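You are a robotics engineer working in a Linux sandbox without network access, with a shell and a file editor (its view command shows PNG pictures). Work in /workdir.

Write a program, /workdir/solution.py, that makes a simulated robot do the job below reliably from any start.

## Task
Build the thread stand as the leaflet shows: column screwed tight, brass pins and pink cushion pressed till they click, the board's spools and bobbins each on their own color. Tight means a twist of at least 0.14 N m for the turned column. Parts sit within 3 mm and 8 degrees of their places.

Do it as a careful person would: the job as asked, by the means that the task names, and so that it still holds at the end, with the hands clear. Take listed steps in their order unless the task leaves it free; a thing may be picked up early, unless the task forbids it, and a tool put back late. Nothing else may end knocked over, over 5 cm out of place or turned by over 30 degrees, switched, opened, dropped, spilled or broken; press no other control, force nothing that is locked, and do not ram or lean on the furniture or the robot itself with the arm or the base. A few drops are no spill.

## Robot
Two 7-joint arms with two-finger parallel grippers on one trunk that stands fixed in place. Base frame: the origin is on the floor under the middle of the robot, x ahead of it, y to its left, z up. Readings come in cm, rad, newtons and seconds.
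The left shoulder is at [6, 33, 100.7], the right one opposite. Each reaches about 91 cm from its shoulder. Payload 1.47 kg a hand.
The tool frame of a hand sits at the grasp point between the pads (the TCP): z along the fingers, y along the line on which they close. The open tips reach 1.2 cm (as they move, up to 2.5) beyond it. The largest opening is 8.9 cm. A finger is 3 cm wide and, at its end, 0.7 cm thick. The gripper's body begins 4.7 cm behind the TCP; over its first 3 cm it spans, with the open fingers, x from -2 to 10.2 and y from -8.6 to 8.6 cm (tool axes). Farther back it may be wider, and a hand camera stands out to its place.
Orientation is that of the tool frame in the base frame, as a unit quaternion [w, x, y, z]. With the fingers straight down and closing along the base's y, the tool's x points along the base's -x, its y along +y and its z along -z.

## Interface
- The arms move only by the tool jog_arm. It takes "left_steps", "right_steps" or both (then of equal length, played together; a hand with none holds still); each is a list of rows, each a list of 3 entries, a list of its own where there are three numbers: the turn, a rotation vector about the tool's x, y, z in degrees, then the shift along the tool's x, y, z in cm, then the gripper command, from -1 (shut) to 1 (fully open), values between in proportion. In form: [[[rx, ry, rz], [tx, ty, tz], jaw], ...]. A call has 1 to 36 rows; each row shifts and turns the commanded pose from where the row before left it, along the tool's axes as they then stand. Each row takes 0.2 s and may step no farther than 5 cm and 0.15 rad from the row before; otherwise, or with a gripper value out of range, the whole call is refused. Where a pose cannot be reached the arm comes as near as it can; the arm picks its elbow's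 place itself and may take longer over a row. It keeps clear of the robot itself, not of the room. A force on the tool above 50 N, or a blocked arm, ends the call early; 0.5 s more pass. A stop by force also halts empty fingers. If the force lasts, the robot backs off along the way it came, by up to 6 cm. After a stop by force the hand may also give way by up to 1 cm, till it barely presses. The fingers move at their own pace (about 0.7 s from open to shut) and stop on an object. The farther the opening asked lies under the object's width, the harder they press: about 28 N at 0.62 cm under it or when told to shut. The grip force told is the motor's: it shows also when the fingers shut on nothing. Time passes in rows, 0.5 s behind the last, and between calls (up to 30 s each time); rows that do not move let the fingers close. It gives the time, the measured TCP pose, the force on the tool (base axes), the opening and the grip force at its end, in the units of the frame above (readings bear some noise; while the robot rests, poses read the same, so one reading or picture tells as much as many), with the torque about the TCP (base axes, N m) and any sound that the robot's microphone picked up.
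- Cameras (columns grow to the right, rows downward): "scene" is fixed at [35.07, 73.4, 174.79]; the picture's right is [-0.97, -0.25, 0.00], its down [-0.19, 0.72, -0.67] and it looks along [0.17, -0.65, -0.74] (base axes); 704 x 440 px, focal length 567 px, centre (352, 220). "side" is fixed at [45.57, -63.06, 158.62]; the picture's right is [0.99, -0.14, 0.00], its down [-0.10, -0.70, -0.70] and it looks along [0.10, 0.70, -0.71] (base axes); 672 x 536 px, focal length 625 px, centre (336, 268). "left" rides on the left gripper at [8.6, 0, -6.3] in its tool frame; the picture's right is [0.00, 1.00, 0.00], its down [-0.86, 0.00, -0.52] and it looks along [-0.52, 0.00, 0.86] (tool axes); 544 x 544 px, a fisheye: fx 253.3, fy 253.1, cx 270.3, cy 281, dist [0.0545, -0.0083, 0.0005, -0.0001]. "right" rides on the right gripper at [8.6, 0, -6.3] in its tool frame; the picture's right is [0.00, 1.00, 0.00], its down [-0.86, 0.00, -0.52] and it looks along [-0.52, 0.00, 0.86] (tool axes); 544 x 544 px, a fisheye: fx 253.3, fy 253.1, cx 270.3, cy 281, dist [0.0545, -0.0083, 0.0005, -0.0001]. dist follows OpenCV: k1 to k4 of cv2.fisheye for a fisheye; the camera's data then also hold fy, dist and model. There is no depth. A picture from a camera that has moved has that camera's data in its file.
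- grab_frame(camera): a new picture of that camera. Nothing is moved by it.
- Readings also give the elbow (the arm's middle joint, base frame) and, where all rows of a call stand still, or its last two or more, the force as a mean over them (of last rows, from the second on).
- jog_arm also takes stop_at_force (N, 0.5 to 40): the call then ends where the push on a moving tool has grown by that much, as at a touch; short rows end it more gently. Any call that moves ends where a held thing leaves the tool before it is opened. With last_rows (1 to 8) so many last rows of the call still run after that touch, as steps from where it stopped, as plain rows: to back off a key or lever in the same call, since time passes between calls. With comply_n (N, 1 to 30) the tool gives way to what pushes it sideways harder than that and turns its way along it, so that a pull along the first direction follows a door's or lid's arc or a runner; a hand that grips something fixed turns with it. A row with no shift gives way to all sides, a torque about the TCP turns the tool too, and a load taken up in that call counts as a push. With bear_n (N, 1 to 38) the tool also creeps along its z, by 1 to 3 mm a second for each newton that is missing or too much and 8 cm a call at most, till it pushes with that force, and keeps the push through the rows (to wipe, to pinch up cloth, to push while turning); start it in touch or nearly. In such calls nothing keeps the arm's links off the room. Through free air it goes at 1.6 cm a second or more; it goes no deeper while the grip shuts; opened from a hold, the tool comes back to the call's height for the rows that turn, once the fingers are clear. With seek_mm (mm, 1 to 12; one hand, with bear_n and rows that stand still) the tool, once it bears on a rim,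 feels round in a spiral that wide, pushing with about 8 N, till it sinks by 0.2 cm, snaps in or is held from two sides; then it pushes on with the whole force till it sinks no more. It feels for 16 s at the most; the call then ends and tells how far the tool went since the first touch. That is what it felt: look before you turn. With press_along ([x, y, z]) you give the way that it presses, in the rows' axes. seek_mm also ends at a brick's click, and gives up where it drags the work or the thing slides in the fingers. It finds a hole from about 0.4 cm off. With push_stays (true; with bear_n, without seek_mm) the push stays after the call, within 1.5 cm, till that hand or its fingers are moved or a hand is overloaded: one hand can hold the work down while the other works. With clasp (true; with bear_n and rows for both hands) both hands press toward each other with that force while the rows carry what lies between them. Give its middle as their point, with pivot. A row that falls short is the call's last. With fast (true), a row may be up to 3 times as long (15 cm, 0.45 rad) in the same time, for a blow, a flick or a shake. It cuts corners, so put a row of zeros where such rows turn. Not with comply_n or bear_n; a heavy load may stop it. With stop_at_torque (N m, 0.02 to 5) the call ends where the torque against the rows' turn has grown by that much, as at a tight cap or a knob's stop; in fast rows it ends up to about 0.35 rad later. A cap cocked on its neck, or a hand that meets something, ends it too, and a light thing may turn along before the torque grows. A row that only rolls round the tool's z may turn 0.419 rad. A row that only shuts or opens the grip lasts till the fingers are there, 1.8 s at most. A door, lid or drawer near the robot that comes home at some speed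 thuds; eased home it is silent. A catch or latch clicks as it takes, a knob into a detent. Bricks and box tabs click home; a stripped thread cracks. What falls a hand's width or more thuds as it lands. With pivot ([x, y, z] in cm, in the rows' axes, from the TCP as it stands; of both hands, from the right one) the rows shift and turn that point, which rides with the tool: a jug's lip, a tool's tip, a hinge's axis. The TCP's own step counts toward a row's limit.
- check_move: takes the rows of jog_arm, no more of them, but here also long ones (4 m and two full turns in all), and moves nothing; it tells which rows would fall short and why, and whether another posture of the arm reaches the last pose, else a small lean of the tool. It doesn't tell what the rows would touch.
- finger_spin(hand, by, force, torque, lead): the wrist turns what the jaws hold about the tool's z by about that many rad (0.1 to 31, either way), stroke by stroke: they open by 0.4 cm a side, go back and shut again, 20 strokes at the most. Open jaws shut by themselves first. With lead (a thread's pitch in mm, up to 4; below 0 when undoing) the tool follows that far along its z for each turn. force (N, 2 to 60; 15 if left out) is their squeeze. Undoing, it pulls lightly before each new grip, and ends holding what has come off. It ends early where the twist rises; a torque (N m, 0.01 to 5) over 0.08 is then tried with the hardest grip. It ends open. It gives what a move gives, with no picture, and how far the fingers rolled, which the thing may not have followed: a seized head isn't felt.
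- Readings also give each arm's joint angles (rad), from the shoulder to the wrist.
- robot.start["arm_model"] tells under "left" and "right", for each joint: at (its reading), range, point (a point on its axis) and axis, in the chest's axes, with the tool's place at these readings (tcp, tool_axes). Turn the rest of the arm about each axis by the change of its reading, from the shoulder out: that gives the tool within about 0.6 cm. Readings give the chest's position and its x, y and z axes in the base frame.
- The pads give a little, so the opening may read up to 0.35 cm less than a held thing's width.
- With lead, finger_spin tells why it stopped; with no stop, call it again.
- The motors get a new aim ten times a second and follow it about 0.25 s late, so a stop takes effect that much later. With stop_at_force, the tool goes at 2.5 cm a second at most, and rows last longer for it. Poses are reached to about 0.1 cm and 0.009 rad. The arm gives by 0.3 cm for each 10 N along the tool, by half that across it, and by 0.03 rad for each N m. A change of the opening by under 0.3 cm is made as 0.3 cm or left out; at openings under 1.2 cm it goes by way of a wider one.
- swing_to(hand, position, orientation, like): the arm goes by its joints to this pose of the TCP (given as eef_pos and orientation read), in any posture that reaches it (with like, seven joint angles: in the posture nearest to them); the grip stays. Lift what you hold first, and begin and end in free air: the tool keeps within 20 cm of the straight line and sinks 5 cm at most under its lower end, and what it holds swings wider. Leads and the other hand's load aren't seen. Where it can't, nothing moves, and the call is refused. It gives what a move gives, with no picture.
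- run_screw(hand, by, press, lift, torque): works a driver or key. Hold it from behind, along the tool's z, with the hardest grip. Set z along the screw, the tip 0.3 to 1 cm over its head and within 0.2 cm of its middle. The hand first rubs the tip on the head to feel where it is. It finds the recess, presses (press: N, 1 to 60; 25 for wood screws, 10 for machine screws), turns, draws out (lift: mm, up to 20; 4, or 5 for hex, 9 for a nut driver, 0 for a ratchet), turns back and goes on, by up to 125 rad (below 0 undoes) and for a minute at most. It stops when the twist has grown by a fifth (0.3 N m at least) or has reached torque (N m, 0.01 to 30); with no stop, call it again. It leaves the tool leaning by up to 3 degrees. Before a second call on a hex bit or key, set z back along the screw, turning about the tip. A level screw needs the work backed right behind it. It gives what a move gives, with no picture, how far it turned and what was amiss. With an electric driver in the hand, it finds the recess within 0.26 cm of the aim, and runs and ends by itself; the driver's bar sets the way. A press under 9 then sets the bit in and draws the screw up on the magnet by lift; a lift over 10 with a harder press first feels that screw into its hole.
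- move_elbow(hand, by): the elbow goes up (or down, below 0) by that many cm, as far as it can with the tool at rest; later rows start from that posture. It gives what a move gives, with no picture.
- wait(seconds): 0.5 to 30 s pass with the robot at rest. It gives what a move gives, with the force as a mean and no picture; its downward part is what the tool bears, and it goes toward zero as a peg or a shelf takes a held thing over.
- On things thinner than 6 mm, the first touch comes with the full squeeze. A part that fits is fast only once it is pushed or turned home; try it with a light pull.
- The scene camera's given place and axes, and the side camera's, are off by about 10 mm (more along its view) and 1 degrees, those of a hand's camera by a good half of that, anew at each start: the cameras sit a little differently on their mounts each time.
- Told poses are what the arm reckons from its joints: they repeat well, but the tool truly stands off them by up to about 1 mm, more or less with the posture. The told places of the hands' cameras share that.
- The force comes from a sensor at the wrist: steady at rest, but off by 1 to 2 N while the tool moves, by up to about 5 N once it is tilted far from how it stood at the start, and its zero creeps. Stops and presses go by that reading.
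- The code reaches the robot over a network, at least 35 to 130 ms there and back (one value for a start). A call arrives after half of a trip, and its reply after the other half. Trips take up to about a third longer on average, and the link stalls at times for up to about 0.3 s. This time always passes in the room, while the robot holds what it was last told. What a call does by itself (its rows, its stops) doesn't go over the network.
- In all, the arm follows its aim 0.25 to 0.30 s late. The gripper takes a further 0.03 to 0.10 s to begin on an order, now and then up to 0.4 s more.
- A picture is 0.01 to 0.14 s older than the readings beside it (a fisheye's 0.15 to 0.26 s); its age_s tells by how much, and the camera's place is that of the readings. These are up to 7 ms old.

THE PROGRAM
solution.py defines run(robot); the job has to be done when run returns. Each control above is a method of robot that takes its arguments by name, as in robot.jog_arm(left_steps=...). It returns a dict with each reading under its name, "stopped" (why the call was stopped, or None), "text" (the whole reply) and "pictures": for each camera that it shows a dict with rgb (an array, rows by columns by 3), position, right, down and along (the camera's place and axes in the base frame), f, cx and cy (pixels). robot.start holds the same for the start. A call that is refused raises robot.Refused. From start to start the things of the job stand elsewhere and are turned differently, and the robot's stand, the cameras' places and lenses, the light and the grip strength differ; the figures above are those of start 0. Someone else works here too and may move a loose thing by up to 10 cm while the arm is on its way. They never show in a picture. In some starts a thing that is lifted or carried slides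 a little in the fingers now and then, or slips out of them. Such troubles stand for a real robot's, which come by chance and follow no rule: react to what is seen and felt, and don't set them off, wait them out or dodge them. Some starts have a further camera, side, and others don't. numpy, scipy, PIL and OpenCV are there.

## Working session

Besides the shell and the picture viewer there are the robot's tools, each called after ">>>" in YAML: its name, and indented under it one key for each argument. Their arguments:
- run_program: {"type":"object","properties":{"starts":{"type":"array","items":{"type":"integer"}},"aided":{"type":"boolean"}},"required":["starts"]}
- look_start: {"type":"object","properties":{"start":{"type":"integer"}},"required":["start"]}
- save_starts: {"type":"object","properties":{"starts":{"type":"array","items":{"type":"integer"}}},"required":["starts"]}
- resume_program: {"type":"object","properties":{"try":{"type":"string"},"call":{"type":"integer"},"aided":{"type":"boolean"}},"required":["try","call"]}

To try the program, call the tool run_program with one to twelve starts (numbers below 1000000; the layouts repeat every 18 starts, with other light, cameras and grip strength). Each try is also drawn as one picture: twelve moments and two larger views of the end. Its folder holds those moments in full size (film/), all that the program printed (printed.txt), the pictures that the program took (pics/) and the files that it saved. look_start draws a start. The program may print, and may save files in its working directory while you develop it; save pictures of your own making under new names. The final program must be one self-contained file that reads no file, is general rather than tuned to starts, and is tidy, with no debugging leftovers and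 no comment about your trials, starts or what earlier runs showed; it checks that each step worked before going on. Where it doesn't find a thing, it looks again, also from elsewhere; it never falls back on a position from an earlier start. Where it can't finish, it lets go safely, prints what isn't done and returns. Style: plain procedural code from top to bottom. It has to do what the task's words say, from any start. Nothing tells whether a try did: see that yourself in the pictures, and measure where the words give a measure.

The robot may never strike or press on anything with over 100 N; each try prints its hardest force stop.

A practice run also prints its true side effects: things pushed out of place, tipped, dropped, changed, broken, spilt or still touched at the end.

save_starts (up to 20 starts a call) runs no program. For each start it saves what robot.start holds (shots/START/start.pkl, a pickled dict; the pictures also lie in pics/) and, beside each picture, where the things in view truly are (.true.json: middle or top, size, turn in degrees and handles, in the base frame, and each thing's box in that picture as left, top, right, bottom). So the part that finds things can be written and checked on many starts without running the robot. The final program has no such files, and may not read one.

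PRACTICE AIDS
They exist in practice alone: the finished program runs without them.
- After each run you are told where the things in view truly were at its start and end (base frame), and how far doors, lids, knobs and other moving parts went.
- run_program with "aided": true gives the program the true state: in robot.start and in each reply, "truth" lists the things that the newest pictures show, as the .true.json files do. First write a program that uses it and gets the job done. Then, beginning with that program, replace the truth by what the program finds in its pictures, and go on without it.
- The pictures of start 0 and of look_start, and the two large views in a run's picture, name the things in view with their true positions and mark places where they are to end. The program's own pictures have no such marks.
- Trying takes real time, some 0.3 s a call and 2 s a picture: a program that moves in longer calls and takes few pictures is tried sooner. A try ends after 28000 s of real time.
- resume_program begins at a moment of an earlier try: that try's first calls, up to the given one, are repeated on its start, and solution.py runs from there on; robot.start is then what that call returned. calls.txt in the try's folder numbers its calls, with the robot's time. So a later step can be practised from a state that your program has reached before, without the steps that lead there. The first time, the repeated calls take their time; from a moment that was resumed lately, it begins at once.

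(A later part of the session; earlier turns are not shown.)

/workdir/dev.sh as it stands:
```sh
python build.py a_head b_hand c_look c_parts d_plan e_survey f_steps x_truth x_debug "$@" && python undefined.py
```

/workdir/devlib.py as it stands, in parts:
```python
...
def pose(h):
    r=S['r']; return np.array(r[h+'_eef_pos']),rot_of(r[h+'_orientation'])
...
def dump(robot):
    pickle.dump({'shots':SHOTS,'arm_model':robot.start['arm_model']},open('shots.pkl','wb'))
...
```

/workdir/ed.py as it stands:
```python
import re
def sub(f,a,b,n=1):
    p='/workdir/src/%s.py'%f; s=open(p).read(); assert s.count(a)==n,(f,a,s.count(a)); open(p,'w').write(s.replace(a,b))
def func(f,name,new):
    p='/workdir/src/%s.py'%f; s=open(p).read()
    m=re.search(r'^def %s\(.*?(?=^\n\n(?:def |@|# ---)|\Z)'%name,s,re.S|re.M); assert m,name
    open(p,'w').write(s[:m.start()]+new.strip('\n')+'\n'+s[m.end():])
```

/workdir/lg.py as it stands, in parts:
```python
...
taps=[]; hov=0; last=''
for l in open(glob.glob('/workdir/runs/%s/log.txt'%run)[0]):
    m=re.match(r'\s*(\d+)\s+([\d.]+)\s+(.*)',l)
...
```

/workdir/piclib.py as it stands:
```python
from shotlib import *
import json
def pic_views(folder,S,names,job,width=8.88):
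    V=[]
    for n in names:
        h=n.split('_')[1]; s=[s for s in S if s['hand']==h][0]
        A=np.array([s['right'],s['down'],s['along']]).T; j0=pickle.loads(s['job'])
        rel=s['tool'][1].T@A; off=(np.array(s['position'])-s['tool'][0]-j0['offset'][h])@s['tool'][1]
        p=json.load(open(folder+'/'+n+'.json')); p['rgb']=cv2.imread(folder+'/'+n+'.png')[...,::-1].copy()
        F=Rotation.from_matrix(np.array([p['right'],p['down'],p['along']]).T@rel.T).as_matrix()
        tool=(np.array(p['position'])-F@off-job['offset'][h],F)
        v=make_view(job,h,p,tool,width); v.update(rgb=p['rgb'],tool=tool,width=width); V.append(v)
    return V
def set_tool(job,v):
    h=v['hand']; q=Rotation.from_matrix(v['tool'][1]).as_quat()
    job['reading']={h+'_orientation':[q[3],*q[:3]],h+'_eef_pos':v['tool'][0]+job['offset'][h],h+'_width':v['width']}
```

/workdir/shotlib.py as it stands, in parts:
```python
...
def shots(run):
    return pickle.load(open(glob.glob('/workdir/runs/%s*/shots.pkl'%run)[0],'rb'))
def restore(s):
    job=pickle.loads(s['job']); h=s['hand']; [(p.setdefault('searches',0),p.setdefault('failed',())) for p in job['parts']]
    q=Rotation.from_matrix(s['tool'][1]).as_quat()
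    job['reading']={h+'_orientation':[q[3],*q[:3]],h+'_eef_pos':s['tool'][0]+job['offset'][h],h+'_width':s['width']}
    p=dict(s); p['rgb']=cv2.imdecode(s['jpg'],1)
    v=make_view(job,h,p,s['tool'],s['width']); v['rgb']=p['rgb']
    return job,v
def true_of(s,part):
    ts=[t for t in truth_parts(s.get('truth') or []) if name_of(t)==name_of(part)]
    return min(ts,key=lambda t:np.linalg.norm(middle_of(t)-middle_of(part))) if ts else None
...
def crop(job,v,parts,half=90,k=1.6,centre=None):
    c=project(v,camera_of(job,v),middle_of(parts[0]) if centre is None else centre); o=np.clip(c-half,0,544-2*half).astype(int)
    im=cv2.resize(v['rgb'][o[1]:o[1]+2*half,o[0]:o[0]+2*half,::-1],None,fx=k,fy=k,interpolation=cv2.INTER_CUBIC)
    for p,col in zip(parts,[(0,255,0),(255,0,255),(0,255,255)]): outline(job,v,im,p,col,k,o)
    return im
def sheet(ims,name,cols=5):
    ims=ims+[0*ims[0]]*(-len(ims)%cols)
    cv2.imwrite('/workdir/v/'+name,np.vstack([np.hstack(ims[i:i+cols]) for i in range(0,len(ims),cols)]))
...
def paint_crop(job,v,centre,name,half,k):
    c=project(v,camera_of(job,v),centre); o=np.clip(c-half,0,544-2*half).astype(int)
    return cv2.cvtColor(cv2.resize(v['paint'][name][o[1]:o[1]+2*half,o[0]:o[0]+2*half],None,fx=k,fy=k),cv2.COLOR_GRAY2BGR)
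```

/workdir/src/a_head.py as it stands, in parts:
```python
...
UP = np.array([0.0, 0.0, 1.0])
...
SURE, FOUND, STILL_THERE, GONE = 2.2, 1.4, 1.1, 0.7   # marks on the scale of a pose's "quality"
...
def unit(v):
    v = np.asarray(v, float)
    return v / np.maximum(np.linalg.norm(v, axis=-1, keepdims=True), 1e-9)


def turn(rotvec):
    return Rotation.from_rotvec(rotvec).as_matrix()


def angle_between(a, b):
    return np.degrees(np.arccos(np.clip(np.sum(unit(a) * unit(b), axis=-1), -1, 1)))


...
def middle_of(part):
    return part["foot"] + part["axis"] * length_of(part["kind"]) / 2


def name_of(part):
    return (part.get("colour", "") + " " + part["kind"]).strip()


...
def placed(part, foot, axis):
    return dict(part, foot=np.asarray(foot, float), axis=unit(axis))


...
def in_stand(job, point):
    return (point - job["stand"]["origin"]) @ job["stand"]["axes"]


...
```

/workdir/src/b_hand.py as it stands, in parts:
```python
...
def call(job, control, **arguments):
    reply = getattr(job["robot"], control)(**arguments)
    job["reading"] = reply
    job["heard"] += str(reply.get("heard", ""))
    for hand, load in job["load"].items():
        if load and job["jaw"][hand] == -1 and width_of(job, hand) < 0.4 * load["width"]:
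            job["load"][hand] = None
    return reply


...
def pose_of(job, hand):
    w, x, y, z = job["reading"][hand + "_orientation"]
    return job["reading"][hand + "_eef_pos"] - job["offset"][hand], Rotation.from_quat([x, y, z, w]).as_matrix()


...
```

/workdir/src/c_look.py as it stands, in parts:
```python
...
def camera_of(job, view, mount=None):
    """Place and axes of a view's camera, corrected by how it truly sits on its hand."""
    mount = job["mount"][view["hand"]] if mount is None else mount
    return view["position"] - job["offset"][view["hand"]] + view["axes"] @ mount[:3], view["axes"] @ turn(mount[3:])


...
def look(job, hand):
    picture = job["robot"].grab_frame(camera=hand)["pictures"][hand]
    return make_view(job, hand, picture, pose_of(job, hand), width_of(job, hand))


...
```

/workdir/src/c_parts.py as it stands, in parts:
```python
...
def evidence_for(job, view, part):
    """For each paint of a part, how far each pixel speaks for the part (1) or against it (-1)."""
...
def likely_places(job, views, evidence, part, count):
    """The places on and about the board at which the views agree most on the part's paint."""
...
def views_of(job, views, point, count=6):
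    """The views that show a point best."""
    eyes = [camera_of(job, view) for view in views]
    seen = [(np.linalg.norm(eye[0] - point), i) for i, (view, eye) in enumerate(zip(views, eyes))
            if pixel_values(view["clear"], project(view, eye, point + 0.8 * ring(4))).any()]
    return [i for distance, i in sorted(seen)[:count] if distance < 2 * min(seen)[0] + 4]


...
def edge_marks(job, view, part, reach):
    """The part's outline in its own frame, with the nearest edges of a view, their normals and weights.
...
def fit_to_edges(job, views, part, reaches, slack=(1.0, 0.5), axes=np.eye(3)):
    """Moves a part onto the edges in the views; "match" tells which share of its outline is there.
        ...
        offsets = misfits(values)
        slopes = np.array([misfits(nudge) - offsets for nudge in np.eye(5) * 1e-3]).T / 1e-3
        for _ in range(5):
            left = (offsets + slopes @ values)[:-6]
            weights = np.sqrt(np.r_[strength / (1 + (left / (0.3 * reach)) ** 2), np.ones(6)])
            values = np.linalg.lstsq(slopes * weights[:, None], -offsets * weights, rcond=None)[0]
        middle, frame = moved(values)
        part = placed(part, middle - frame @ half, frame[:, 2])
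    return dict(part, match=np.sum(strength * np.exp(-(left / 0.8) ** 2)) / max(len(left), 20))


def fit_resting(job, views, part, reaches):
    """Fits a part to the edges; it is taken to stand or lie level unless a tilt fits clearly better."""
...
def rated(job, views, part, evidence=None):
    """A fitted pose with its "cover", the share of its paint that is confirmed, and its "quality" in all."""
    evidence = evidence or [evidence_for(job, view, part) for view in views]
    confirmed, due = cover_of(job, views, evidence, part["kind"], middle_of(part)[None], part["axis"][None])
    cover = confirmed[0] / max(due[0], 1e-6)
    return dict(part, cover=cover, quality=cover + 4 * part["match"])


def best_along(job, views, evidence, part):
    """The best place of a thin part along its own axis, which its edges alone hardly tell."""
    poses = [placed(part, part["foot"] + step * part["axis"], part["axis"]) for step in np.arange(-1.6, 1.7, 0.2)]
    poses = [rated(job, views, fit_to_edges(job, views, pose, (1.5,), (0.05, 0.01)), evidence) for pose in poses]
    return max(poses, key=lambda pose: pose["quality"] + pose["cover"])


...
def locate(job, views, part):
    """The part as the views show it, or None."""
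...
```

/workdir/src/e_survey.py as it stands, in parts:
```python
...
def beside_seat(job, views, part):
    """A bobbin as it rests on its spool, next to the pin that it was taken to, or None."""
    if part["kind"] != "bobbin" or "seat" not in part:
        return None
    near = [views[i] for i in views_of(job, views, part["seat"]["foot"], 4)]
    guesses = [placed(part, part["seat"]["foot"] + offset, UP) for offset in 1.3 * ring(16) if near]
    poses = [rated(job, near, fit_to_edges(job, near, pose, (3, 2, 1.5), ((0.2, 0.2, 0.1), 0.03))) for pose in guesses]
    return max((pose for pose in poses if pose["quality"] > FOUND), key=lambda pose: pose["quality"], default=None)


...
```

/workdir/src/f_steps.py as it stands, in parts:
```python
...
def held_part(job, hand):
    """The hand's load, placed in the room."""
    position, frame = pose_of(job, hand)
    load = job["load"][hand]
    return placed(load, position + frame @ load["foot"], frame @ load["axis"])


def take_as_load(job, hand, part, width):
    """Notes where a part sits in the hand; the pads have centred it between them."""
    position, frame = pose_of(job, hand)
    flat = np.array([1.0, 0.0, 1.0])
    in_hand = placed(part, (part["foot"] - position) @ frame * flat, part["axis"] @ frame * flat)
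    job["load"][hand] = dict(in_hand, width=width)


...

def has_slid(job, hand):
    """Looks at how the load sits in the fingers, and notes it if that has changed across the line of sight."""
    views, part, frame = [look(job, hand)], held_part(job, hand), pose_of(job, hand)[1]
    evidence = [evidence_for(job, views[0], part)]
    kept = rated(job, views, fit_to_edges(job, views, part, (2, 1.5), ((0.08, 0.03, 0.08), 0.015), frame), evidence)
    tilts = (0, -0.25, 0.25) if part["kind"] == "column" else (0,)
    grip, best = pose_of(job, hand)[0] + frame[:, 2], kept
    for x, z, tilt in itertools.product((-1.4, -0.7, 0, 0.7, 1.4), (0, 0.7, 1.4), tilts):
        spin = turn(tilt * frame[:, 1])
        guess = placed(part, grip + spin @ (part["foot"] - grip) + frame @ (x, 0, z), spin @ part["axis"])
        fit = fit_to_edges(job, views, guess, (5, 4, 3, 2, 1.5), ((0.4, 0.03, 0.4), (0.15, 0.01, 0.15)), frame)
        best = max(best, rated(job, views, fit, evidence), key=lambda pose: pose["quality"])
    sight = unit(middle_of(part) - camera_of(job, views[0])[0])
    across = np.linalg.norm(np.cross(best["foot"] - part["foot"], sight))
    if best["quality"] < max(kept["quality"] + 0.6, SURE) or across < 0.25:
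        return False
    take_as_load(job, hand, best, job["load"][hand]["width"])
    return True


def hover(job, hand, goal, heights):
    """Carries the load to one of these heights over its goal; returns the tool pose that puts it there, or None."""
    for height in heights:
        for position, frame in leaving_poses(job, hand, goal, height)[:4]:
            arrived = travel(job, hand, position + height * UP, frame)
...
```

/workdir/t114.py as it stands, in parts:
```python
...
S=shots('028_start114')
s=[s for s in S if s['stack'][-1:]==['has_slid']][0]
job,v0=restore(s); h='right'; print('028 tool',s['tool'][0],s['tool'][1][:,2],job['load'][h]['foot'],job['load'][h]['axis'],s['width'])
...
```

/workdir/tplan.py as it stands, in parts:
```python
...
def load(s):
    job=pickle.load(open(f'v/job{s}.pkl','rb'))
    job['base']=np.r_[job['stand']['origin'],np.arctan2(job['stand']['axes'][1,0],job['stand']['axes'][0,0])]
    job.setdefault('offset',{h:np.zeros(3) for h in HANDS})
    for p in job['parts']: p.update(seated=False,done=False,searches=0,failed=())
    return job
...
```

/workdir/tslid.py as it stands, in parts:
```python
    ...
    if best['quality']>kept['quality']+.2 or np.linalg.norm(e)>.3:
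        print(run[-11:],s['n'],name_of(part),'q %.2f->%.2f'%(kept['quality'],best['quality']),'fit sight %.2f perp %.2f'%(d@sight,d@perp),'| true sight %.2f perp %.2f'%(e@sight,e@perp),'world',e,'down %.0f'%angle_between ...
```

View /workdir/v/t114.png

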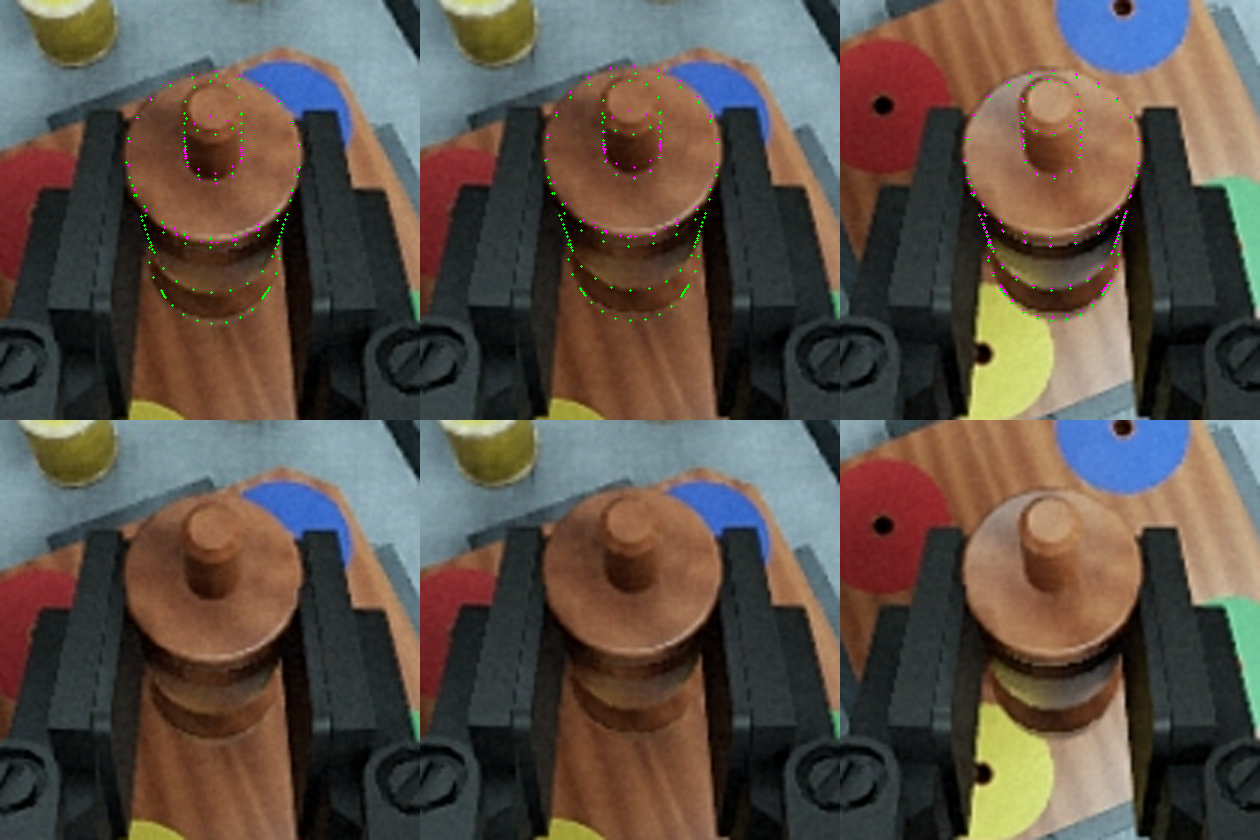

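```bash
cd /workdir && ls runs/*/shots.pkl | tr '\n' ' '; ls -la runs/024_start6/shots.pkl; cat > tslid2.py <<'EOF'
from shotlib import *
def count(job,v,p): return len(edge_marks(job,v,p,1.5)[4])
for run in sys.argv[1:]:
  for s in shots(run):
    if s.get('stack',[])[-1:]!=['has_slid'] or not s['truth']: continue
    job,v=restore(s); h=s['hand']
    if not job['load'][h]: continue
    part=held_part(job,h); t=true_of(s,part); frame=pose_of(job,h)[1]
    if t is None or part['kind']=='pin': continue
    views=[v]; evidence=[evidence_for(job,v,part)]
    kept = rated(job, views, fit_to_edges(job, views, part, (2, 1.5), ((0.08, 0.03, 0.08), 0.015), frame), evidence)
    tilts = (0, -0.25, 0.25) if part["kind"] == "column" else (0,)
    grip, best = pose_of(job, h)[0] + frame[:, 2], kept
    for x, z, tilt in itertools.product((-1.4, -0.7, 0, 0.7, 1.4), (0, 0.7, 1.4), tilts):
        spin = turn(tilt * frame[:, 1])
        guess = placed(part, grip + spin @ (part["foot"] - grip) + frame @ (x, 0, z), spin @ part["axis"])
        fit = fit_to_edges(job, views, guess, (5, 4, 3, 2, 1.5), ((0.4, 0.03, 0.4), (0.15, 0.01, 0.15)), frame)
        best = max(best, rated(job, views, fit, evidence), key=lambda pose: pose["quality"])
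    sight=unit(middle_of(part)-camera_of(job,v)[0]); perp=np.cross(frame[:,1],sight)
    d=middle_of(best)-middle_of(part); e=middle_of(t)-middle_of(part)
    if best['quality']>kept['quality']+.35 or np.linalg.norm(e)>.3 or angle_between(t['axis'],UP)%178>2.5 or part['kind']=='column':
        print(run[-11:],s['n'],name_of(part),'q %.2f->%.2f'%(kept['quality'],best['quality']),'n %d->%d'%(count(job,v,kept),count(job,v,best)),'fit s%.2f p%.2f t%.0f'%(d@sight,d@perp,angle_between(best['axis'],part['axis'])),'| true s%.2f p%.2f t%.0f'%(e@sight,e@perp,angle_between(t['axis'],UP)),e)
EOF
R=$(ls -d runs/02[0-48]*/shots.pkl | sed 's#runs/##;s#/shots.pkl##' | sed 's#$#/#'); A=$(echo $R | tr ' ' '\n' | awk 'NR%2' | sed 's#/##'); B=$(echo $R | tr ' ' '\n' | awk 'NR%2==0'| sed 's#/##'); sed -i "s#'/workdir/runs/%s\*/shots.pkl'%run#'/workdir/runs/%s/shots.pkl'%run#" shotlib.py; (OMP_NUM_THREADS=1 python tslid2.py $A > o1.txt 2>&1 & OMP_NUM_THREADS=1 python tslid2.py $B > o2.txt 2>&1; wait); cat o1.txt o2.txt | sort -k3
```

```text
runs/004_start0/shots.pkl runs/005_start0/shots.pkl runs/015_start0/shots.pkl runs/015_start14/shots.pkl runs/016_start0/shots.pkl runs/016_start1/shots.pkl runs/016_start2/shots.pkl runs/016_start3/shots.pkl runs/016_start4/shots.pkl runs/016_start5/shots.pkl runs/016_start6/shots.pkl runs/016_start7/shots.pkl runs/016_start8/shots.pkl runs/017_start10/shots.pkl runs/017_start11/shots.pkl runs/017_start12/shots.pkl runs/017_start13/shots.pkl runs/017_start14/shots.pkl runs/017_start15/shots.pkl runs/017_start16/shots.pkl runs/017_start17/shots.pkl runs/017_start9/shots.pkl runs/018_start17/shots.pkl runs/019_start0/shots.pkl runs/019_start11/shots.pkl runs/019_start14/shots.pkl runs/019_start16/shots.pkl runs/020_start0/shots.pkl runs/020_start10/shots.pkl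 runs/020_start11/shots.pkl runs/020_start14/shots.pkl runs/022_start0/shots.pkl runs/023_start0/shots.pkl runs/023_start1/shots.pkl runs/023_start2/shots.pkl runs/023_start3/shots.pkl runs/023_start4/shots.pkl runs/023_start5/shots.pkl runs/024_start11/shots.pkl runs/024_start12/shots.pkl runs/024_start13/shots.pkl runs/024_start15/shots.pkl runs/024_start16/shots.pkl runs/024_start17/shots.pkl runs/024_start6/shots.pkl runs/024_start7/shots.pkl runs/024_start8/shots.pkl runs/024_start9/shots.pkl runs/028_start114/shots.pkl -rw-r--r-- 1 agent agent 12734703 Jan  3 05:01 runs/024_start6/shots.pkl
024_start11 710 blue bobbin q 2.73->3.32 n 28->28 fit s0.09 p0.06 t2 | true s0.03 p0.06 t0 [ 0.02  0.01 -0.06]
024_start13 521 collar q 1.99->2.45 n 109->106 fit s-0.07 p0.11 t2 | true s-0.00 p0.11 t1 [-0.02  0.12 -0.05]
024_start11 787 collar q 2.03->2.65 n 112->112 fit s-0.19 p-0.14 t2 | true s-0.02 p0.03 t1 [0.05 0.01 0.  ]
023_start0 882 collar q 2.25->2.71 n 84->76 fit s-0.16 p-0.00 t2 | true s-0.11 p0.05 t0 [0.07 0.11 0.04]
28_start114 448 collar q 2.38->2.85 n 83->82 fit s-0.21 p-0.01 t2 | true s-0.13 p0.06 t1 [0.15 0.02 0.05]
023_start1 470 collar q 2.39->3.18 n 79->74 fit s-0.30 p-0.01 t2 | true s-0.14 p0.06 t0 [0.16 0.   0.03]
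024_start15 94 column q 1.01->1.91 n 80->49 fit s0.26 p0.78 t14 | true s0.12 p0.18 t3 [ 0.08  0.19 -0.07]
024_start15 97 column q 1.11->2.04 n 46->88 fit s0.09 p-0.67 t10 | true s-0.17 p-0.60 t11 [-0.02 -0.61  0.13]
024_start12 98 column q 1.13->1.72 n 20->23 fit s-0.01 p0.02 t1 | true s-0.04 p-0.00 t1 [-0.    0.05  0.04]
024_start6 95 column q 1.21->1.74 n 82->48 fit s0.24 p0.79 t14 | true s0.07 p0.04 t0 [ 0.05  0.04 -0.06]
024_start11 127 column q 1.25->2.02 n 81->79 fit s0.01 p0.19 t0 | true s0.06 p0.19 t1 [ 0.11 -0.17 -0.03]
024_start8 84 column q 1.35->1.63 n 75->56 fit s0.40 p0.98 t17 | true s-0.08 p-0.08 t0 [ 0.08 -0.12  0.05]
020_start11 116 column q 1.64->1.93 n 80->81 fit s-0.06 p0.10 t0 | true s0.02 p0.03 t0 [ 0.05 -0.01 -0.01]
28_start114 93 column q 1.68->2.28 n 76->50 fit s0.23 p0.82 t14 | true s-0.05 p0.02 t0 [ 0.09 -0.04  0.05]
024_start17 125 column q 1.82->2.02 n 74->73 fit s-0.12 p0.11 t0 | true s-0.08 p0.12 t1 [-0.  -0.1  0.1]
020_start0 150 column q 1.96->2.30 n 82->82 fit s0.01 p0.09 t1 | true s0.13 p0.03 t1 [-0.05 -0.08 -0.12]
024_start11 271 column q 2.03->2.12 n 91->92 fit s-0.17 p0.05 t1 | true s-0.02 p0.01 t1 [ 0.04 -0.01  0.01]
024_start9 100 column q 2.26->2.55 n 71->75 fit s-0.25 p0.77 t13 | true s-0.18 p0.00 t1 [-0.04  0.08  0.18]
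023_start0 116 column q 2.27->2.62 n 81->56 fit s0.24 p0.83 t14 | true s0.10 p-0.09 t1 [-0.    0.06 -0.11]
020_start10 166 column q 2.55->3.16 n 68->68 fit s0.16 p-0.04 t2 | true s0.24 p-0.16 t1 [-0.05 -0.19  0.21]
023_start5 125 column q 2.58->3.08 n 66->68 fit s0.21 p0.01 t1 | true s0.08 p-0.01 t0 [-0.01 -0.1   0.03]
023_start4 108 column q 2.74->3.18 n 64->64 fit s0.07 p-0.07 t2 | true s0.01 p-0.07 t0 [-0.   -0.01  0.07]
024_start7 103 column q 2.79->3.89 n 71->69 fit s0.27 p-0.13 t4 | true s0.20 p-0.01 t1 [-0.1   0.17  0.04]
024_start16 144 column q 2.85->3.41 n 68->70 fit s0.17 p-0.04 t2 | true s0.12 p-0.05 t1 [-0.05  0.1   0.08]
023_start2 99 column q 3.13->3.61 n 66->67 fit s0.17 p0.01 t2 | true s0.10 p0.03 t0 [ 0.03 -0.14 -0.01]
020_start14 151 column q 3.22->3.57 n 66->66 fit s0.17 p0.07 t0 | true s-0.00 p0.07 t1 [-0.05  0.01 -0.06]
023_start3 104 column q 3.27->3.48 n 70->70 fit s0.10 p0.04 t1 | true s-0.05 p0.17 t0 [ 0.06 -0.02 -0.18]
024_start13 119 column q 3.30->3.45 n 70->69 fit s0.09 p-0.02 t2 | true s0.01 p0.03 t1 [-0.06  0.07 -0.02]
023_start1 95 column q 3.51->3.97 n 66->66 fit s0.12 p-0.03 t0 | true s0.10 p-0.02 t1 [-0.07  0.07  0.05]
023_start4 389 green bobbin q 2.56->3.04 n 27->27 fit s0.04 p-0.07 t1 | true s-0.03 p-0.10 t0 [-0.01 -0.08  0.08]
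024_start8 399 green spool q 2.69->3.20 n 101->104 fit s0.18 p0.05 t1 | true s0.02 p-0.06 t179 [0.03 0.03 0.05]
023_start4 310 green spool q 2.92->3.40 n 57->57 fit s-0.16 p0.08 t0 | true s-0.19 p-0.04 t0 [ 0.04 -0.05  0.19]
024_start12 307 green spool q 3.74->4.10 n 100->98 fit s-0.19 p-0.03 t1 | true s-0.00 p-0.00 t1 [0. 0. 0.]
020_start14 530 red bobbin q 3.32->3.74 n 28->28 fit s0.01 p-0.06 t2 | true s0.01 p-0.02 t1 [-0.03 -0.02  0.01]
023_start4 417 red bobbin q 3.49->3.53 n 27->27 fit s0.05 p-0.05 t1 | true s0.03 p-0.10 t4 [-0.09  0.01  0.05]
023_start5 459 yellow bobbin q 2.29->2.30 n 30->24 fit s-0.54 p0.06 t4 | true s-0.98 p-0.10 t2 [-0.37 -0.89  0.22]
023_start4 452 yellow bobbin q 3.14->3.26 n 26->26 fit s-0.02 p0.00 t2 | true s-0.04 p-0.03 t7 [-0.01  0.02  0.04]
020_start14 475 yellow bobbin q 3.31->3.73 n 26->26 fit s-0.09 p-0.04 t2 | true s-0.02 p-0.05 t1 [-0.    0.03  0.05]
024_start7 320 yellow spool q 2.75->3.51 n 49->95 fit s0.18 p-0.01 t1 | true s0.11 p0.06 t0 [ 0.1   0.06 -0.04]
024_start17 310 yellow spool q 2.83->3.45 n 94->95 fit s0.02 p0.02 t3 | true s-0.03 p-0.05 t0 [-0.03 -0.04  0.04]
```

```bash
cd /workdir && grep -h "longer" runs/02*/log.txt | awk '{printf "%.2f ", $NF}'; echo; grep -H "SLID" runs/0*/log.txt | sed 's#runs/##;s#/log.txt##' | tr -s ' ' | cut -c1-190; grep -H "left the tool" runs/0*/log.txt | sed 's#runs/##;s#/log.txt##' | tr -s ' ' | cut -c1-150
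```

```text
-0.01 0.01 -0.03 -0.01 0.13 1.03 -0.02 -0.04 0.05 -0.01 -0.00 -0.05 0.01 -0.03 -0.01 0.01 0.23 0.09 -0.02 -0.00 -0.02 0.01 -0.03 -0.03 -0.01 -0.00 -0.05 -0.00 0.00 -0.02 -0.00 0.08 -0.03 -0.01 -0.01 -0.00 -0.01 -0.01 -0.01 -0.01 0.00 -0.03 0.02 -0.01 -0.00 0.29 0.21 -0.01 -0.00 -0.01 -0.02 -0.03 0.02 -0.00 0.02 0.01 -0.01 -0.00 -0.00 -0.00 -0.00 0.19 -0.13 0.12 0.09 0.09 0.02 0.04 -0.01 -0.37 0.03 -0.02 -0.00 -0.01 0.01 -0.00 -0.01 -0.00 1.51 -0.01 -0.01 -0.03 0.01 -0.02 -0.32 -0.02 -0.01 -0.02 
019_start0: 165 313.4 hold [-1.2 0. 6.66] [ 0.25 -0. -0.97] SLID [0.3 0.23 0.28] 0.9 true-est [-0.38 -0.23 -0.23] tilt 1
019_start0: 168 315.5 hold [-1.22 -0. 7.26] [ 0.25 0. -0.97] SLID [ 0.1 0.1 -0.58] 0.1 true-est [-0.44 -0.36 0.33] tilt 1
019_start0: 171 317.6 hold [-1.2 0. 8.47] [ 0.25 0. -0.97] SLID [ 0.23 0.23 -1.17] 0.1 true-est [-0.65 -0.57 1.53] tilt 1
019_start0: 296 497.5 hold [-1.46 -0. 6.91] [ 0.23 0. -0.97] SLID [ 0.1 0.06 -0.06] 2.1 true-est [-0.2 -0.09 0.02] tilt 1
019_start0: 299 499.6 hold [-1.04 0. 6.84] [ 0.26 -0. -0.97] SLID [0.45 0.26 0.16] 1.9 true-est [-0.65 -0.3 -0.07] tilt 2
019_start0: 302 501.8 hold [-0.63 0. 6.76] [ 0.29 -0. -0.96] SLID [0.36 0.35 0.18] 1.9 true-est [-0.95 -0.82 -0.33] tilt 0
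019_start0: 426 681.5 hold [-1.69 0. 7.41] [ 0.26 -0. -0.96] SLID [ 0.13 0.07 -0.57] 0.4 true-est [-0.28 -0.08 0.62] tilt 1
019_start0: 429 683.6 hold [-1.72 -0. 7.99] [ 0.27 0. -0.96] SLID [ 0.11 0.07 -0.57] 0.1 true-est [-0.42 -0.22 1.19] tilt 1
019_start0: 432 685.7 hold [-1.36 -0. 7.88] [ 0.31 0. -0.95] SLID [0.41 0.24 0.2 ] 2.4 true-est [-0.81 -0.45 0.95] tilt 1
019_start0: 610 937.9 hold [-1.66 -0. 7.95] [ 0.26 0. -0.97] SLID [ 0.2 0.2 -1.14] 0.4 true-est [-0.32 -0.22 1.2 ] tilt 1
019_start0: 613 940.0 hold [-1.25 0. 7.87] [ 0.29 -0. -0.96] SLID [0.35 0.35 0.19] 1.8 true-est [-0.64 -0.53 0.97] tilt 0
019_start0: 616 942.1 hold [-1.04 -0. 7.97] [ 0.26 0. -0.97] SLID [ 0.08 0.08 -0.05] 1.7 true-est [-0.71 -0.65 1.02] tilt 2
019_start14: 94 159.0 hold [4.52 0. 4.66] [-0.88 0. -0.48] SLID [-0.03 0.21 0.03] 1.3 true-est [-0. -0.13 -0.06] tilt 2
019_start14: 230 383.6 hold [-1.47 -0. 7.08] [ 0.2 0. -0.98] SLID [-0.22 0.38 -0.22] 3.6 true-est [ 0.27 -0.39 0.19] tilt 0
019_start14: 233 387.5 hold [-1.71 -0. 7.61] [ 0.23 0. -0.97] SLID [ 0.02 0.01 -0.57] 2.2 true-est [0.41 0.05 0.8 ] tilt 3
019_start14: 325 527.8 hold [-3.12 -0. 6.92] [ 0.48 -0. -0.87] SLID [ 0.05 0.07 -0.45] 0.9 true-est [-0.02 -0.04 0.42] tilt 0
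019_start14: 328 529.8 hold [-3.2 -0. 8.07] [ 0.5 0. -0.87] SLID [ 0.34 0.44 -1.05] 1.0 true-est [-0.41 -0.47 1.52] tilt 1
019_start14: 331 531.9 hold [-3.64 -0. 8.95] [ 0.54 0. -0.84] SLID [ 0.15 0.2 -0.99] 2.9 true-est [-0.51 -0.69 2.46] tilt 0
019_start14: 430 670.3 hold [-3.07 -0. 6.92] [ 0.49 0. -0.87] SLID [ 0.06 0.07 -0.46] 0.9 true-est [-0.05 -0.06 0.44] tilt 0
019_start14: 433 672.4 hold [-3.33 -0. 7.96] [ 0.53 0. -0.85] SLID [ 0.28 0.37 -1.04] 2.8 true-est [-0.33 -0.44 1.45] tilt 1
019_start14: 436 674.4 hold [-3.62 -0. 8.97] [ 0.58 0. -0.82] SLID [ 0.3 0.4 -1.01] 3.1 true-est [-0.69 -0.83 2.51] tilt 2
019_start14: 553 832.0 hold [-3.04 -0. 6.93] [ 0.49 0. -0.87] SLID [ 0.08 0.1 -0.47] 0.6 true-est [-0.01 -0.04 0.45] tilt 0
019_start16: 123 198.3 hold [4.95 0. 5.08] [-0.88 -0. -0.48] SLID [-0.06 0.15 -0.03] 1.2 true-est [ 0.06 -0.06 -0.07] tilt 0
019_start16: 205 360.3 hold [-2.04 0. 6.81] [ 0.24 -0. -0.97] SLID [-0.34 -0.34 -0.21] 2.2 true-est [0.24 0.27 0.25] tilt 0
019_start16: 208 362.3 hold [-2.04 -0. 7.35] [ 0.22 0. -0.98] SLID [ 0.05 0.05 -0.52] 1.0 true-est [0.24 0.19 0.81] tilt 1
019_start16: 211 364.3 hold [-2.02 0. 7.96] [ 0.21 -0. -0.98] SLID [ 0.08 0.08 -0.59] 0.5 true-est [0.13 0.14 1.4 ] tilt 3
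019_start16: 241 409.4 hold [-1.63 0. 7.28] [ 0.22 0. -0.98] SLID [ 0. 0.01 -0.5 ] 2.1 true-est [0.04 0. 0.47] tilt 0
019_start16: 244 411.4 hold [-2.14 0. 7.33] [ 0.21 -0. -0.98] SLID [-0.21 -0.51 -0.16] 0.9 true-est [0.28 0.64 0.64] tilt 2
019_start16: 247 413.4 hold [-2.1 0. 7.94] [ 0.18 -0. -0.98] SLID [ 0.01 0.06 -0.59] 1.6 true-est [0.19 0.52 1.21] tilt 3
019_start16: 322 522.7 hold [-0.36 -0. 7.31] [-0.03 0. -1. ] SLID [-0.47 -0. -0.12] 2.0 true-est [0.34 0.01 0.17] tilt 0
019_start16: 325 524.9 hold [-0.3 0. 7.97] [-0.04 -0. -1. ] SLID [ 0.03 -0. -0.66] 0.2 true-est [ 0.36 -0.13 0.78] tilt 2
019_start16: 328 527.0 hold [-0.75 -0. 7.95] [-0.07 0. -1. ] SLID [-0.55 0.15 0.04] 1.7 true-est [ 0.93 -0.25 0.8 ] tilt 1
019_start16: 361 576.5 hold [-0.55 0. 7.2 ] [-0.02 -0. -1. ] SLID [-0.65 -0.17 0.05] 1.0 true-est [-0.02 -0.08 -1.45] tilt 12
019_start16: 364 578.5 hold [ 0.12 -0. 7.26] [-0.02 0. -1. ] SLID [ 0.63 0.17 -0.07] 0.1 true-est [-0.9 -0.27 -1.34] tilt 17
019_start16: 367 580.6 hold [ 0.33 -0. 7.79] [-0.08 0. -1. ] SLID [-0.02 -0. -0.54] 3.3 true-est [-0.56 -0.22 -0.72] tilt 12
019_start16: 792 1181.3 hold [-0.86 -0. 3.9 ] [ 0.27 -0. -0.96] SLID [-0.03 -0.02 0.09] 0.3 true-est [-0.02 -0.01 -0.05] tilt 0
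023_start1: 470 854.9 hold [0.32 0. 2.43] [-0.04 0. -1. ] SLID [0.22 0.09 0.2 ] 1.9 true-est [-0.06 -0.09 -0.16] tilt 0
023_start5: 456 844.7 hold [-1.15 0. 3.5 ] [-0.54 0. -0.84] SLID [ 0.25 0.92 -0.3 ] 2.3 true-est [-0.22 -0.9 0.21] tilt 0
024_start15: 94 156.3 hold [-4.7 -0. 7.16] [ 0.72 0. -0.69] SLID [ 0.11 0.81 -0.06] 13.7 true-est [-0.03 -0.62 -0.01] tilt 3
024_start15: 97 159.5 hold [-5.83 0. 6.06] [ 0.84 -0. -0.55] SLID [-0.09 -0.66 -0.14] 10.2 true-est [0.06 0.05 0.27] tilt 11
020_start10: 433 813.3 . pick [71.21 27.55 92.59] F [ 0.8 -0.5 0.5] T [0.08 0.11 0.01] w 0.0 21.7 the held thing left the tool; the commanded pose is 
020_start10: 459 840.2 . travel [ 71.09 14.51 101.18] F [ 1.4 -0.1 0.3] T [ 0.04 0.2 -0.03] w 0.0 19.9 thud the held thing left the tool; the commande
020_start11: 301 580.9 . travel [58.33 25.63 99.79] F [ 0.1 1.1 -0.2] T [-0.16 0. 0. ] w 0.0 19.9 the held thing left the tool; the commanded pose is 
022_start0: 894 1103.0 . travel [58.88 -9.16 96.41] F [0.5 0.6 0.5] T [-0.03 0.08 -0.11] w 0.0 23.2 the held thing left the tool; the commanded pose i
023_start0: 313 597.3 . travel [64.85 12.48 93.24] F [-0.2 0.2 -0.2] T [-0.03 -0.03 -0.03] w 0.0 20.7 the held thing left the tool; the commanded pose
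024_start11: 399 713.9 . travel [64.79 -0.11 98.83] F [ 0.1 0.7 -0.7] T [-0.11 -0.03 -0.01] w 0.0 22.7 the held thing left the tool; the commanded pos
024_start11: 469 837.2 . pick [61.95 19.52 92.2 ] F [ 0.6 0.5 -1. ] T [-0.07 0.06 -0.01] w 0.0 22.6 the held thing left the tool; the commanded pose i
024_start11: 503 882.7 . travel [65.06 26.97 92.2 ] F [ 0.6 0.7 -1. ] T [-0.09 0.08 0. ] w 0.0 20.1 the held thing left the tool; the commanded pose i
024_start12: 379 723.1 . travel [59.85 12.66 93.45] F [-0.6 0.2 0. ] T [-0.04 -0.08 -0.02] w 0.0 22.0 the held thing left the tool; the commanded pose
024_start16: 239 429.8 . travel [ 68.76 -16.38 98.22] F [ 0. 0. -0.5] T [ 0.01 -0.01 0.01] w 0.0 20.2 the held thing left the tool; the commanded pose
024_start16: 325 570.4 . travel [ 58.88 -19.24 97.93] F [0.2 0. 0. ] T [0.02 0.02 0.01] w 0.0 22.7 the held thing left the tool; the commanded pose is
024_start6: 212 409.3 . pick [ 58.01 -32.87 97.46] F [-0.2 0.1 0.4] T [-0.01 -0.04 0. ] w 0.0 22.6 the held thing left the tool; the commanded pose is
```

```bash
cd /workdir && cat > tslid3.py <<'EOF'
from shotlib import *
def count(job,v,p): return len(edge_marks(job,v,p,1.5)[4])
rng=np.random.default_rng(1); OUT=[]
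for run in sys.argv[2:]:
  for s in shots(run):
    if s.get('stack',[])[-1:]!=['has_slid'] or not s['truth']: continue
    job,v=restore(s); h=s['hand']
    if not job['load'][h]: continue
    real=held_part(job,h); t=true_of(s,real); frame=pose_of(job,h)[1]
    if t is None or real['kind']=='pin' or np.linalg.norm(middle_of(t)-middle_of(real))>.35: continue
    views=[v]; evidence=[evidence_for(job,v,real)]; grip=pose_of(job,h)[0]+frame[:,2]
    for k in range(1+dict(column=4,spool=1).get(real['kind'],0)+(real['kind'] in('collar','cushion'))):
        a=rng.uniform(-1,1); d=rng.uniform(.5,1.5)*(k>0); spin=turn(frame[:,1]*rng.uniform(-.25,.25)*(k>2))
        part=placed(real,grip+spin@(real['foot']-grip)-frame@(d*np.sin(a),0,d*np.cos(a)),spin@real['axis'])
        kept = rated(job, views, fit_to_edges(job, views, part, (2, 1.5), ((0.08, 0.03, 0.08), 0.015), frame), evidence)
        L=[]
        for x, z, tilt in itertools.product((-1.4, -0.7, 0, 0.7, 1.4), (0, 0.7, 1.4), (0, -0.25, 0.25) if part["kind"] == "column" else (0,)):
            spin = turn(tilt * frame[:, 1])
            guess = placed(part, grip + spin @ (part["foot"] - grip) + frame @ (x, 0, z), spin @ part["axis"])
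            L.append(rated(job, views,fit_to_edges(job, views, guess, (5, 4, 3, 2, 1.5), ((0.4, 0.03, 0.4), (0.15, 0.01, 0.15)), frame),evidence))
        sight=unit(middle_of(part)-camera_of(job,v)[0])
        rec=lambda p:dict(q=p['quality'],m=p['match'],c=p['cover'],n=count(job,v,p),err=np.linalg.norm(np.cross(p['foot']-real['foot'],real['axis'])),across=np.linalg.norm(np.cross(p['foot']-part['foot'],sight)),move=np.linalg.norm(np.cross(p['foot']-part['foot'],part['axis'])))
        OUT.append(dict(run=run,n=s['n'],kind=real['kind'],k=k,err=np.linalg.norm(np.cross(part['foot']-real['foot'],real['axis'])),kept=rec(kept),L=[rec(p) for p in L]))
pickle.dump(OUT,open(sys.argv[1],'wb'))
EOF
R=$(ls -d runs/019*/shots.pkl runs/02[0-48]*/shots.pkl | sed 's#runs/##;s#/shots.pkl##'); A=$(echo $R | tr ' ' '\n' | awk 'NR%2'); B=$(echo $R | tr ' ' '\n' | awk 'NR%2==0'); time (OMP_NUM_THREADS=1 python tslid3.py v/sl1.pkl $A > o1.txt 2>&1 & OMP_NUM_THREADS=1 python tslid3.py v/sl2.pkl $B > o2.txt 2>&1; wait); cat o1.txt o2.txt | tail
cat > tslid4.py <<'EOF'
import pickle,numpy as np
D=pickle.load(open('v/sl1.pkl','rb'))+pickle.load(open('v/sl2.pkl','rb'))
def old(r):
    b=max(r['L']+[r['kept']],key=lambda p:p['q']); return b,(b['q']-r['kept']['q'] if b['q']>=2.2 and b['across']>=.25 else -9)
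def near(r):
    N=max(p['n'] for p in r['L']); sc=lambda p:p['c']+4*p['m']*min(1,p['n']/max(r['kept']['n'],1))
    A=[p for p in r['L'] if p['across']<.3]+[r['kept']]; B=[p for p in r['L'] if p['across']>=.3]
    if not B: return r['kept'],-9
    b=max(B,key=sc); return b,sc(b)-max(map(sc,A))
for f in old,near:
    print(f.__name__)
    for kind in 'column spool bobbin collar cushion'.split():
        F=sorted(f(r)[1] for r in D if r['k']==0 and r['kind']==kind); T=[(f(r)[1],f(r)[0]['err'],r['err']) for r in D if r['k'] and r['kind']==kind and r['err']>.4]
        print(' ',kind,len(F),'false top',np.round(F[-4:],2),'| true',len(T),' '.join('%.1f: %d good %d bad'%(th,sum(g>th and e<.4 for g,e,_ in T),sum(g>th and e>max(.4,e0) for g,e,e0 in T)) for th in(.4,.6,.8,1.0)))
EOF
python tslid4.py
```

```text
old
  column 28 false top [0.29 0.35 0.51 0.6 ] | true 91 0.4: 38 good 11 bad 0.6: 38 good 11 bad 0.8: 38 good 11 bad 1.0: 37 good 11 bad
  spool 84 false top [-9 -9 -9 -9] | true 41 0.4: 33 good 0 bad 0.6: 33 good 0 bad 0.8: 33 good 0 bad 1.0: 33 good 0 bad
  bobbin 80 false top [-9 -9 -9 -9] | true 0 0.4: 0 good 0 bad 0.6: 0 good 0 bad 0.8: 0 good 0 bad 1.0: 0 good 0 bad
  collar 21 false top [-9.   -9.   -9.    0.09] | true 12 0.4: 6 good 0 bad 0.6: 6 good 0 bad 0.8: 6 good 0 bad 1.0: 6 good 0 bad
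  cushion 21 false top [-9 -9 -9 -9] | true 13 0.4: 7 good 0 bad 0.6: 7 good 0 bad 0.8: 7 good 0 bad 1.0: 7 good 0 bad
near
  column 28 false top [-0.03  0.22  0.29  0.87] | true 91 0.4: 49 good 10 bad 0.6: 44 good 9 bad 0.8: 36 good 8 bad 1.0: 32 good 7 bad
  spool 84 false top [-0.62 -0.38 -0.3  -0.23] | true 41 0.4: 33 good 0 bad 0.6: 33 good 0 bad 0.8: 32 good 0 bad 1.0: 32 good 0 bad
  bobbin 80 false top [-0.88 -0.72 -0.64 -0.6 ] | true 0 0.4: 0 good 0 bad 0.6: 0 good 0 bad 0.8: 0 good 0 bad 1.0: 0 good 0 bad
  collar 21 false top [-0.48 -0.43 -0.26  0.02] | true 12 0.4: 5 good 0 bad 0.6: 5 good 0 bad 0.8: 5 good 0 bad 1.0: 3 good 0 bad
  cushion 21 false top [-1.27 -0.96 -0.91 -0.85] | true 13 0.4: 7 good 0 bad 0.6: 7 good 0 bad 0.8: 7 good 0 bad 1.0: 7 good 0 bad
real	2m7.918s
user	3m46.513s
sys	0m0.571s
```

```bash
cd /workdir && cat > tslid4.py <<'EOF'
import pickle,numpy as np
D=pickle.load(open('v/sl1.pkl','rb'))+pickle.load(open('v/sl2.pkl','rb'))
def rule(sure,share):
    def f(r):
        N=np.median([p['n'] for p in r['L']])
        b=max([p for p in r['L'] if p['n']>share*N]+[r['kept']],key=lambda p:p['q']); return b,(b['q']-r['kept']['q'] if b['q']>=sure and b['across']>=.25 else -9)
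    return f
for sure,share in (2.2,0),(2.2,.8),(2.2,.9),(1.8,.9):
    f=rule(sure,share); print(sure,share)
    for kind in 'column spool collar cushion'.split()[:1 if share<.9 else 4]:
        F=sorted(f(r)[1] for r in D if r['k']==0 and r['kind']==kind); T=[(f(r)[1],f(r)[0]['err'],r['err']) for r in D if r['k'] and r['kind']==kind and r['err']>.4]
        print(' ',kind,len(F),'false top',np.round(F[-4:],2),'| true',len(T),' '.join('%.1f: %d good %d bad'%(th,sum(g>th and e<.4 for g,e,_ in T),sum(g>th and e>max(.4,e0) for g,e,e0 in T)) for th in(.6,1.0,1.2,1.5)))
f=rule(2.2,.9)
for r in D:
    b,g=f(r)
    if r['kind']=='column' and g>1 and b['err']>max(.4,r['err']): print(r['run'],r['n'],r['k'],'err %.2f->%.2f'%(r['err'],b['err']),'q %.2f->%.2f'%(r['kept']['q'],b['q']),r['kept']['n'],b['n'])
EOF
python tslid4.py
```

```text
2.2 0
  column 28 false top [0.29 0.35 0.51 0.6 ] | true 91 0.6: 38 good 11 bad 1.0: 37 good 11 bad 1.2: 37 good 11 bad 1.5: 34 good 11 bad
2.2 0.8
  column 28 false top [-9.   -9.   -9.    0.29] | true 91 0.6: 41 good 4 bad 1.0: 40 good 4 bad 1.2: 40 good 4 bad 1.5: 37 good 4 bad
2.2 0.9
  column 28 false top [-9 -9 -9 -9] | true 91 0.6: 38 good 5 bad 1.0: 37 good 5 bad 1.2: 37 good 5 bad 1.5: 34 good 5 bad
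  spool 84 false top [-9 -9 -9 -9] | true 41 0.6: 33 good 0 bad 1.0: 33 good 0 bad 1.2: 33 good 0 bad 1.5: 33 good 0 bad
  collar 21 false top [-9 -9 -9 -9] | true 12 0.6: 5 good 0 bad 1.0: 5 good 0 bad 1.2: 4 good 0 bad 1.5: 3 good 0 bad
  cushion 21 false top [-9 -9 -9 -9] | true 13 0.6: 7 good 0 bad 1.0: 7 good 0 bad 1.2: 7 good 0 bad 1.5: 7 good 0 bad
1.8 0.9
  column 28 false top [-9.   -9.   -9.    0.87] | true 91 0.6: 49 good 10 bad 1.0: 47 good 10 bad 1.2: 47 good 10 bad 1.5: 42 good 10 bad
  spool 84 false top [-9 -9 -9 -9] | true 41 0.6: 33 good 0 bad 1.0: 33 good 0 bad 1.2: 33 good 0 bad 1.5: 33 good 0 bad
  collar 21 false top [-9 -9 -9 -9] | true 12 0.6: 5 good 0 bad 1.0: 5 good 0 bad 1.2: 4 good 0 bad 1.5: 3 good 0 bad
  cushion 21 false top [-9 -9 -9 -9] | true 13 0.6: 7 good 0 bad 1.0: 7 good 0 bad 1.2: 7 good 0 bad 1.5: 7 good 0 bad
019_start0 86 4 err 1.56->1.74 q 0.41->2.55 77 77
024_start17 125 2 err 0.93->1.29 q 0.17->2.23 79 79
024_start9 100 3 err 0.39->1.65 q 1.33->2.63 69 76
024_start9 100 4 err 1.09->1.84 q 0.94->2.56 72 75
019_start16 126 4 err 1.67->1.68 q 1.30->2.99 87 88
023_start0 116 3 err 0.58->0.60 q 0.36->2.53 78 79
```

```bash
cd /workdir && cat > e3.py <<'EOF'
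from ed import *
sub('c_parts','''    return dict(part, match=np.sum(strength * np.exp(-(left / 0.8) ** 2)) / max(len(left), 20))''',
'''    return dict(part, match=np.sum(strength * np.exp(-(left / 0.8) ** 2)) / max(len(left), 20), outline=len(left))''')
func('f_steps','has_slid','''
def has_slid(job, hand):
    """Looks at how the load sits in the fingers, and notes it if that has changed across the line of sight.

    Poses that hide much of their own outline fit too easily, and don't count.
    """
    views, part, (position, frame) = [look(job, hand)], held_part(job, hand), pose_of(job, hand)
    evidence = [evidence_for(job, views[0], part)]
    kept = rated(job, views, fit_to_edges(job, views, part, (2, 1.5), ((0.08, 0.03, 0.08), 0.015), frame), evidence)
    tilts = (0, -0.25, 0.25) if part["kind"] == "column" else (0,)
    grip, fits = position + frame[:, 2], []
    for x, z, tilt in itertools.product((-1.4, -0.7, 0, 0.7, 1.4), (0, 0.7, 1.4), tilts):
        spin = turn(tilt * frame[:, 1])
        guess = placed(part, grip + spin @ (part["foot"] - grip) + frame @ (x, 0, z), spin @ part["axis"])
        fits.append(fit_to_edges(job, views, guess, (5, 4, 3, 2, 1.5), ((0.4, 0.03, 0.4), (0.15, 0.01, 0.15)), frame))
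    usual = np.median([fit["outline"] for fit in fits])
    best = best_pose([rated(job, views, fit, evidence) for fit in fits if fit["outline"] > 0.8 * usual],
                     max(kept["quality"] + 1, SURE))
    sight = unit(middle_of(part) - camera_of(job, views[0])[0])
    if best is None or np.linalg.norm(np.cross(best["foot"] - part["foot"], sight)) < 0.25:
        return False
    take_as_load(job, hand, best, job["load"][hand]["width"])
    return True
''')
sub('c_parts','''def best_along(job''','''def best_pose(poses, least):
    """The best of these rated poses, or None if none is better than the least quality asked."""
    return max((pose for pose in poses if pose["quality"] > least), key=lambda pose: pose["quality"], default=None)


def best_along(job''')
sub('e_survey','''    return max((pose for pose in poses if pose["quality"] > FOUND), key=lambda pose: pose["quality"], default=None)''','''    return best_pose(poses, FOUND)''')
sub('b_hand','''            job["load"][hand] = None
    return reply''','''            print(f"The {name_of(load)} has slipped out of the fingers.")
            job["load"][hand] = None
    return reply''')
EOF
python e3.py; cat > t114b.py <<'EOF'
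from piclib import *
S=shots('028_start114')
s=[s for s in S if s['stack'][-1:]==['has_slid']][0]
job,v0=restore(s); h='right'
for v in pic_views('keep/p114',S,['118_right'],job,s['width']):
    set_tool(job,v); look=lambda *a:v; print('has_slid',has_slid(job,h))
job['load'][h]=None; col=[p for p in job['parts'] if p['kind']=='column'][0]
N=sorted(f[:-4] for f in os.listdir('keep/p114') if f.endswith('png'))
true=placed(col,(63.3,-7.9,job['base'][2]),UP)
for a,b in (152,165),(152,212),(213,290):
    V=pic_views('keep/p114',S,[n for n in N if a<=int(n[:3])<=b],job); print(a,b,len(V))
    E=[evidence_for(job,v,col) for v in V]
    print(' places',[in_stand(job,p) for p in likely_places(job,V,E,col,5)])
    near=[V[i] for i in views_of(job,V,true['foot'])]; p=rated(job,near,fit_resting(job,near,true,(3,3,2,1.5))); print(' true m%.2f c%.2f'%(p['match'],p['cover']),in_stand(job,p['foot']),len(near))
    t=time.time(); p=locate(job,V,col); print(' locate',p and (in_stand(job,p['foot']),p['axis'],p['match'],p['cover']),time.time()-t)
    if b==212: sheet([crop(job,v,[true],110,1.4) for v in near[:4]]+[paint_crop(job,v,middle_of(true),'wood',110,1.4) for v in near[:4]],'t114.png',4)
EOF
OMP_NUM_THREADS=1 python t114b.py
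```

```text
Traceback (most recent call last):
  File "/workdir/t114b.py", line 6, in <module>
    set_tool(job,v); look=lambda *a:v; print('has_slid',has_slid(job,h))
                                                        ~~~~~~~~^^^^^^^
  File "<string>", line 77, in has_slid
  File "<string>", line 95, in look
KeyError: 'robot'
```

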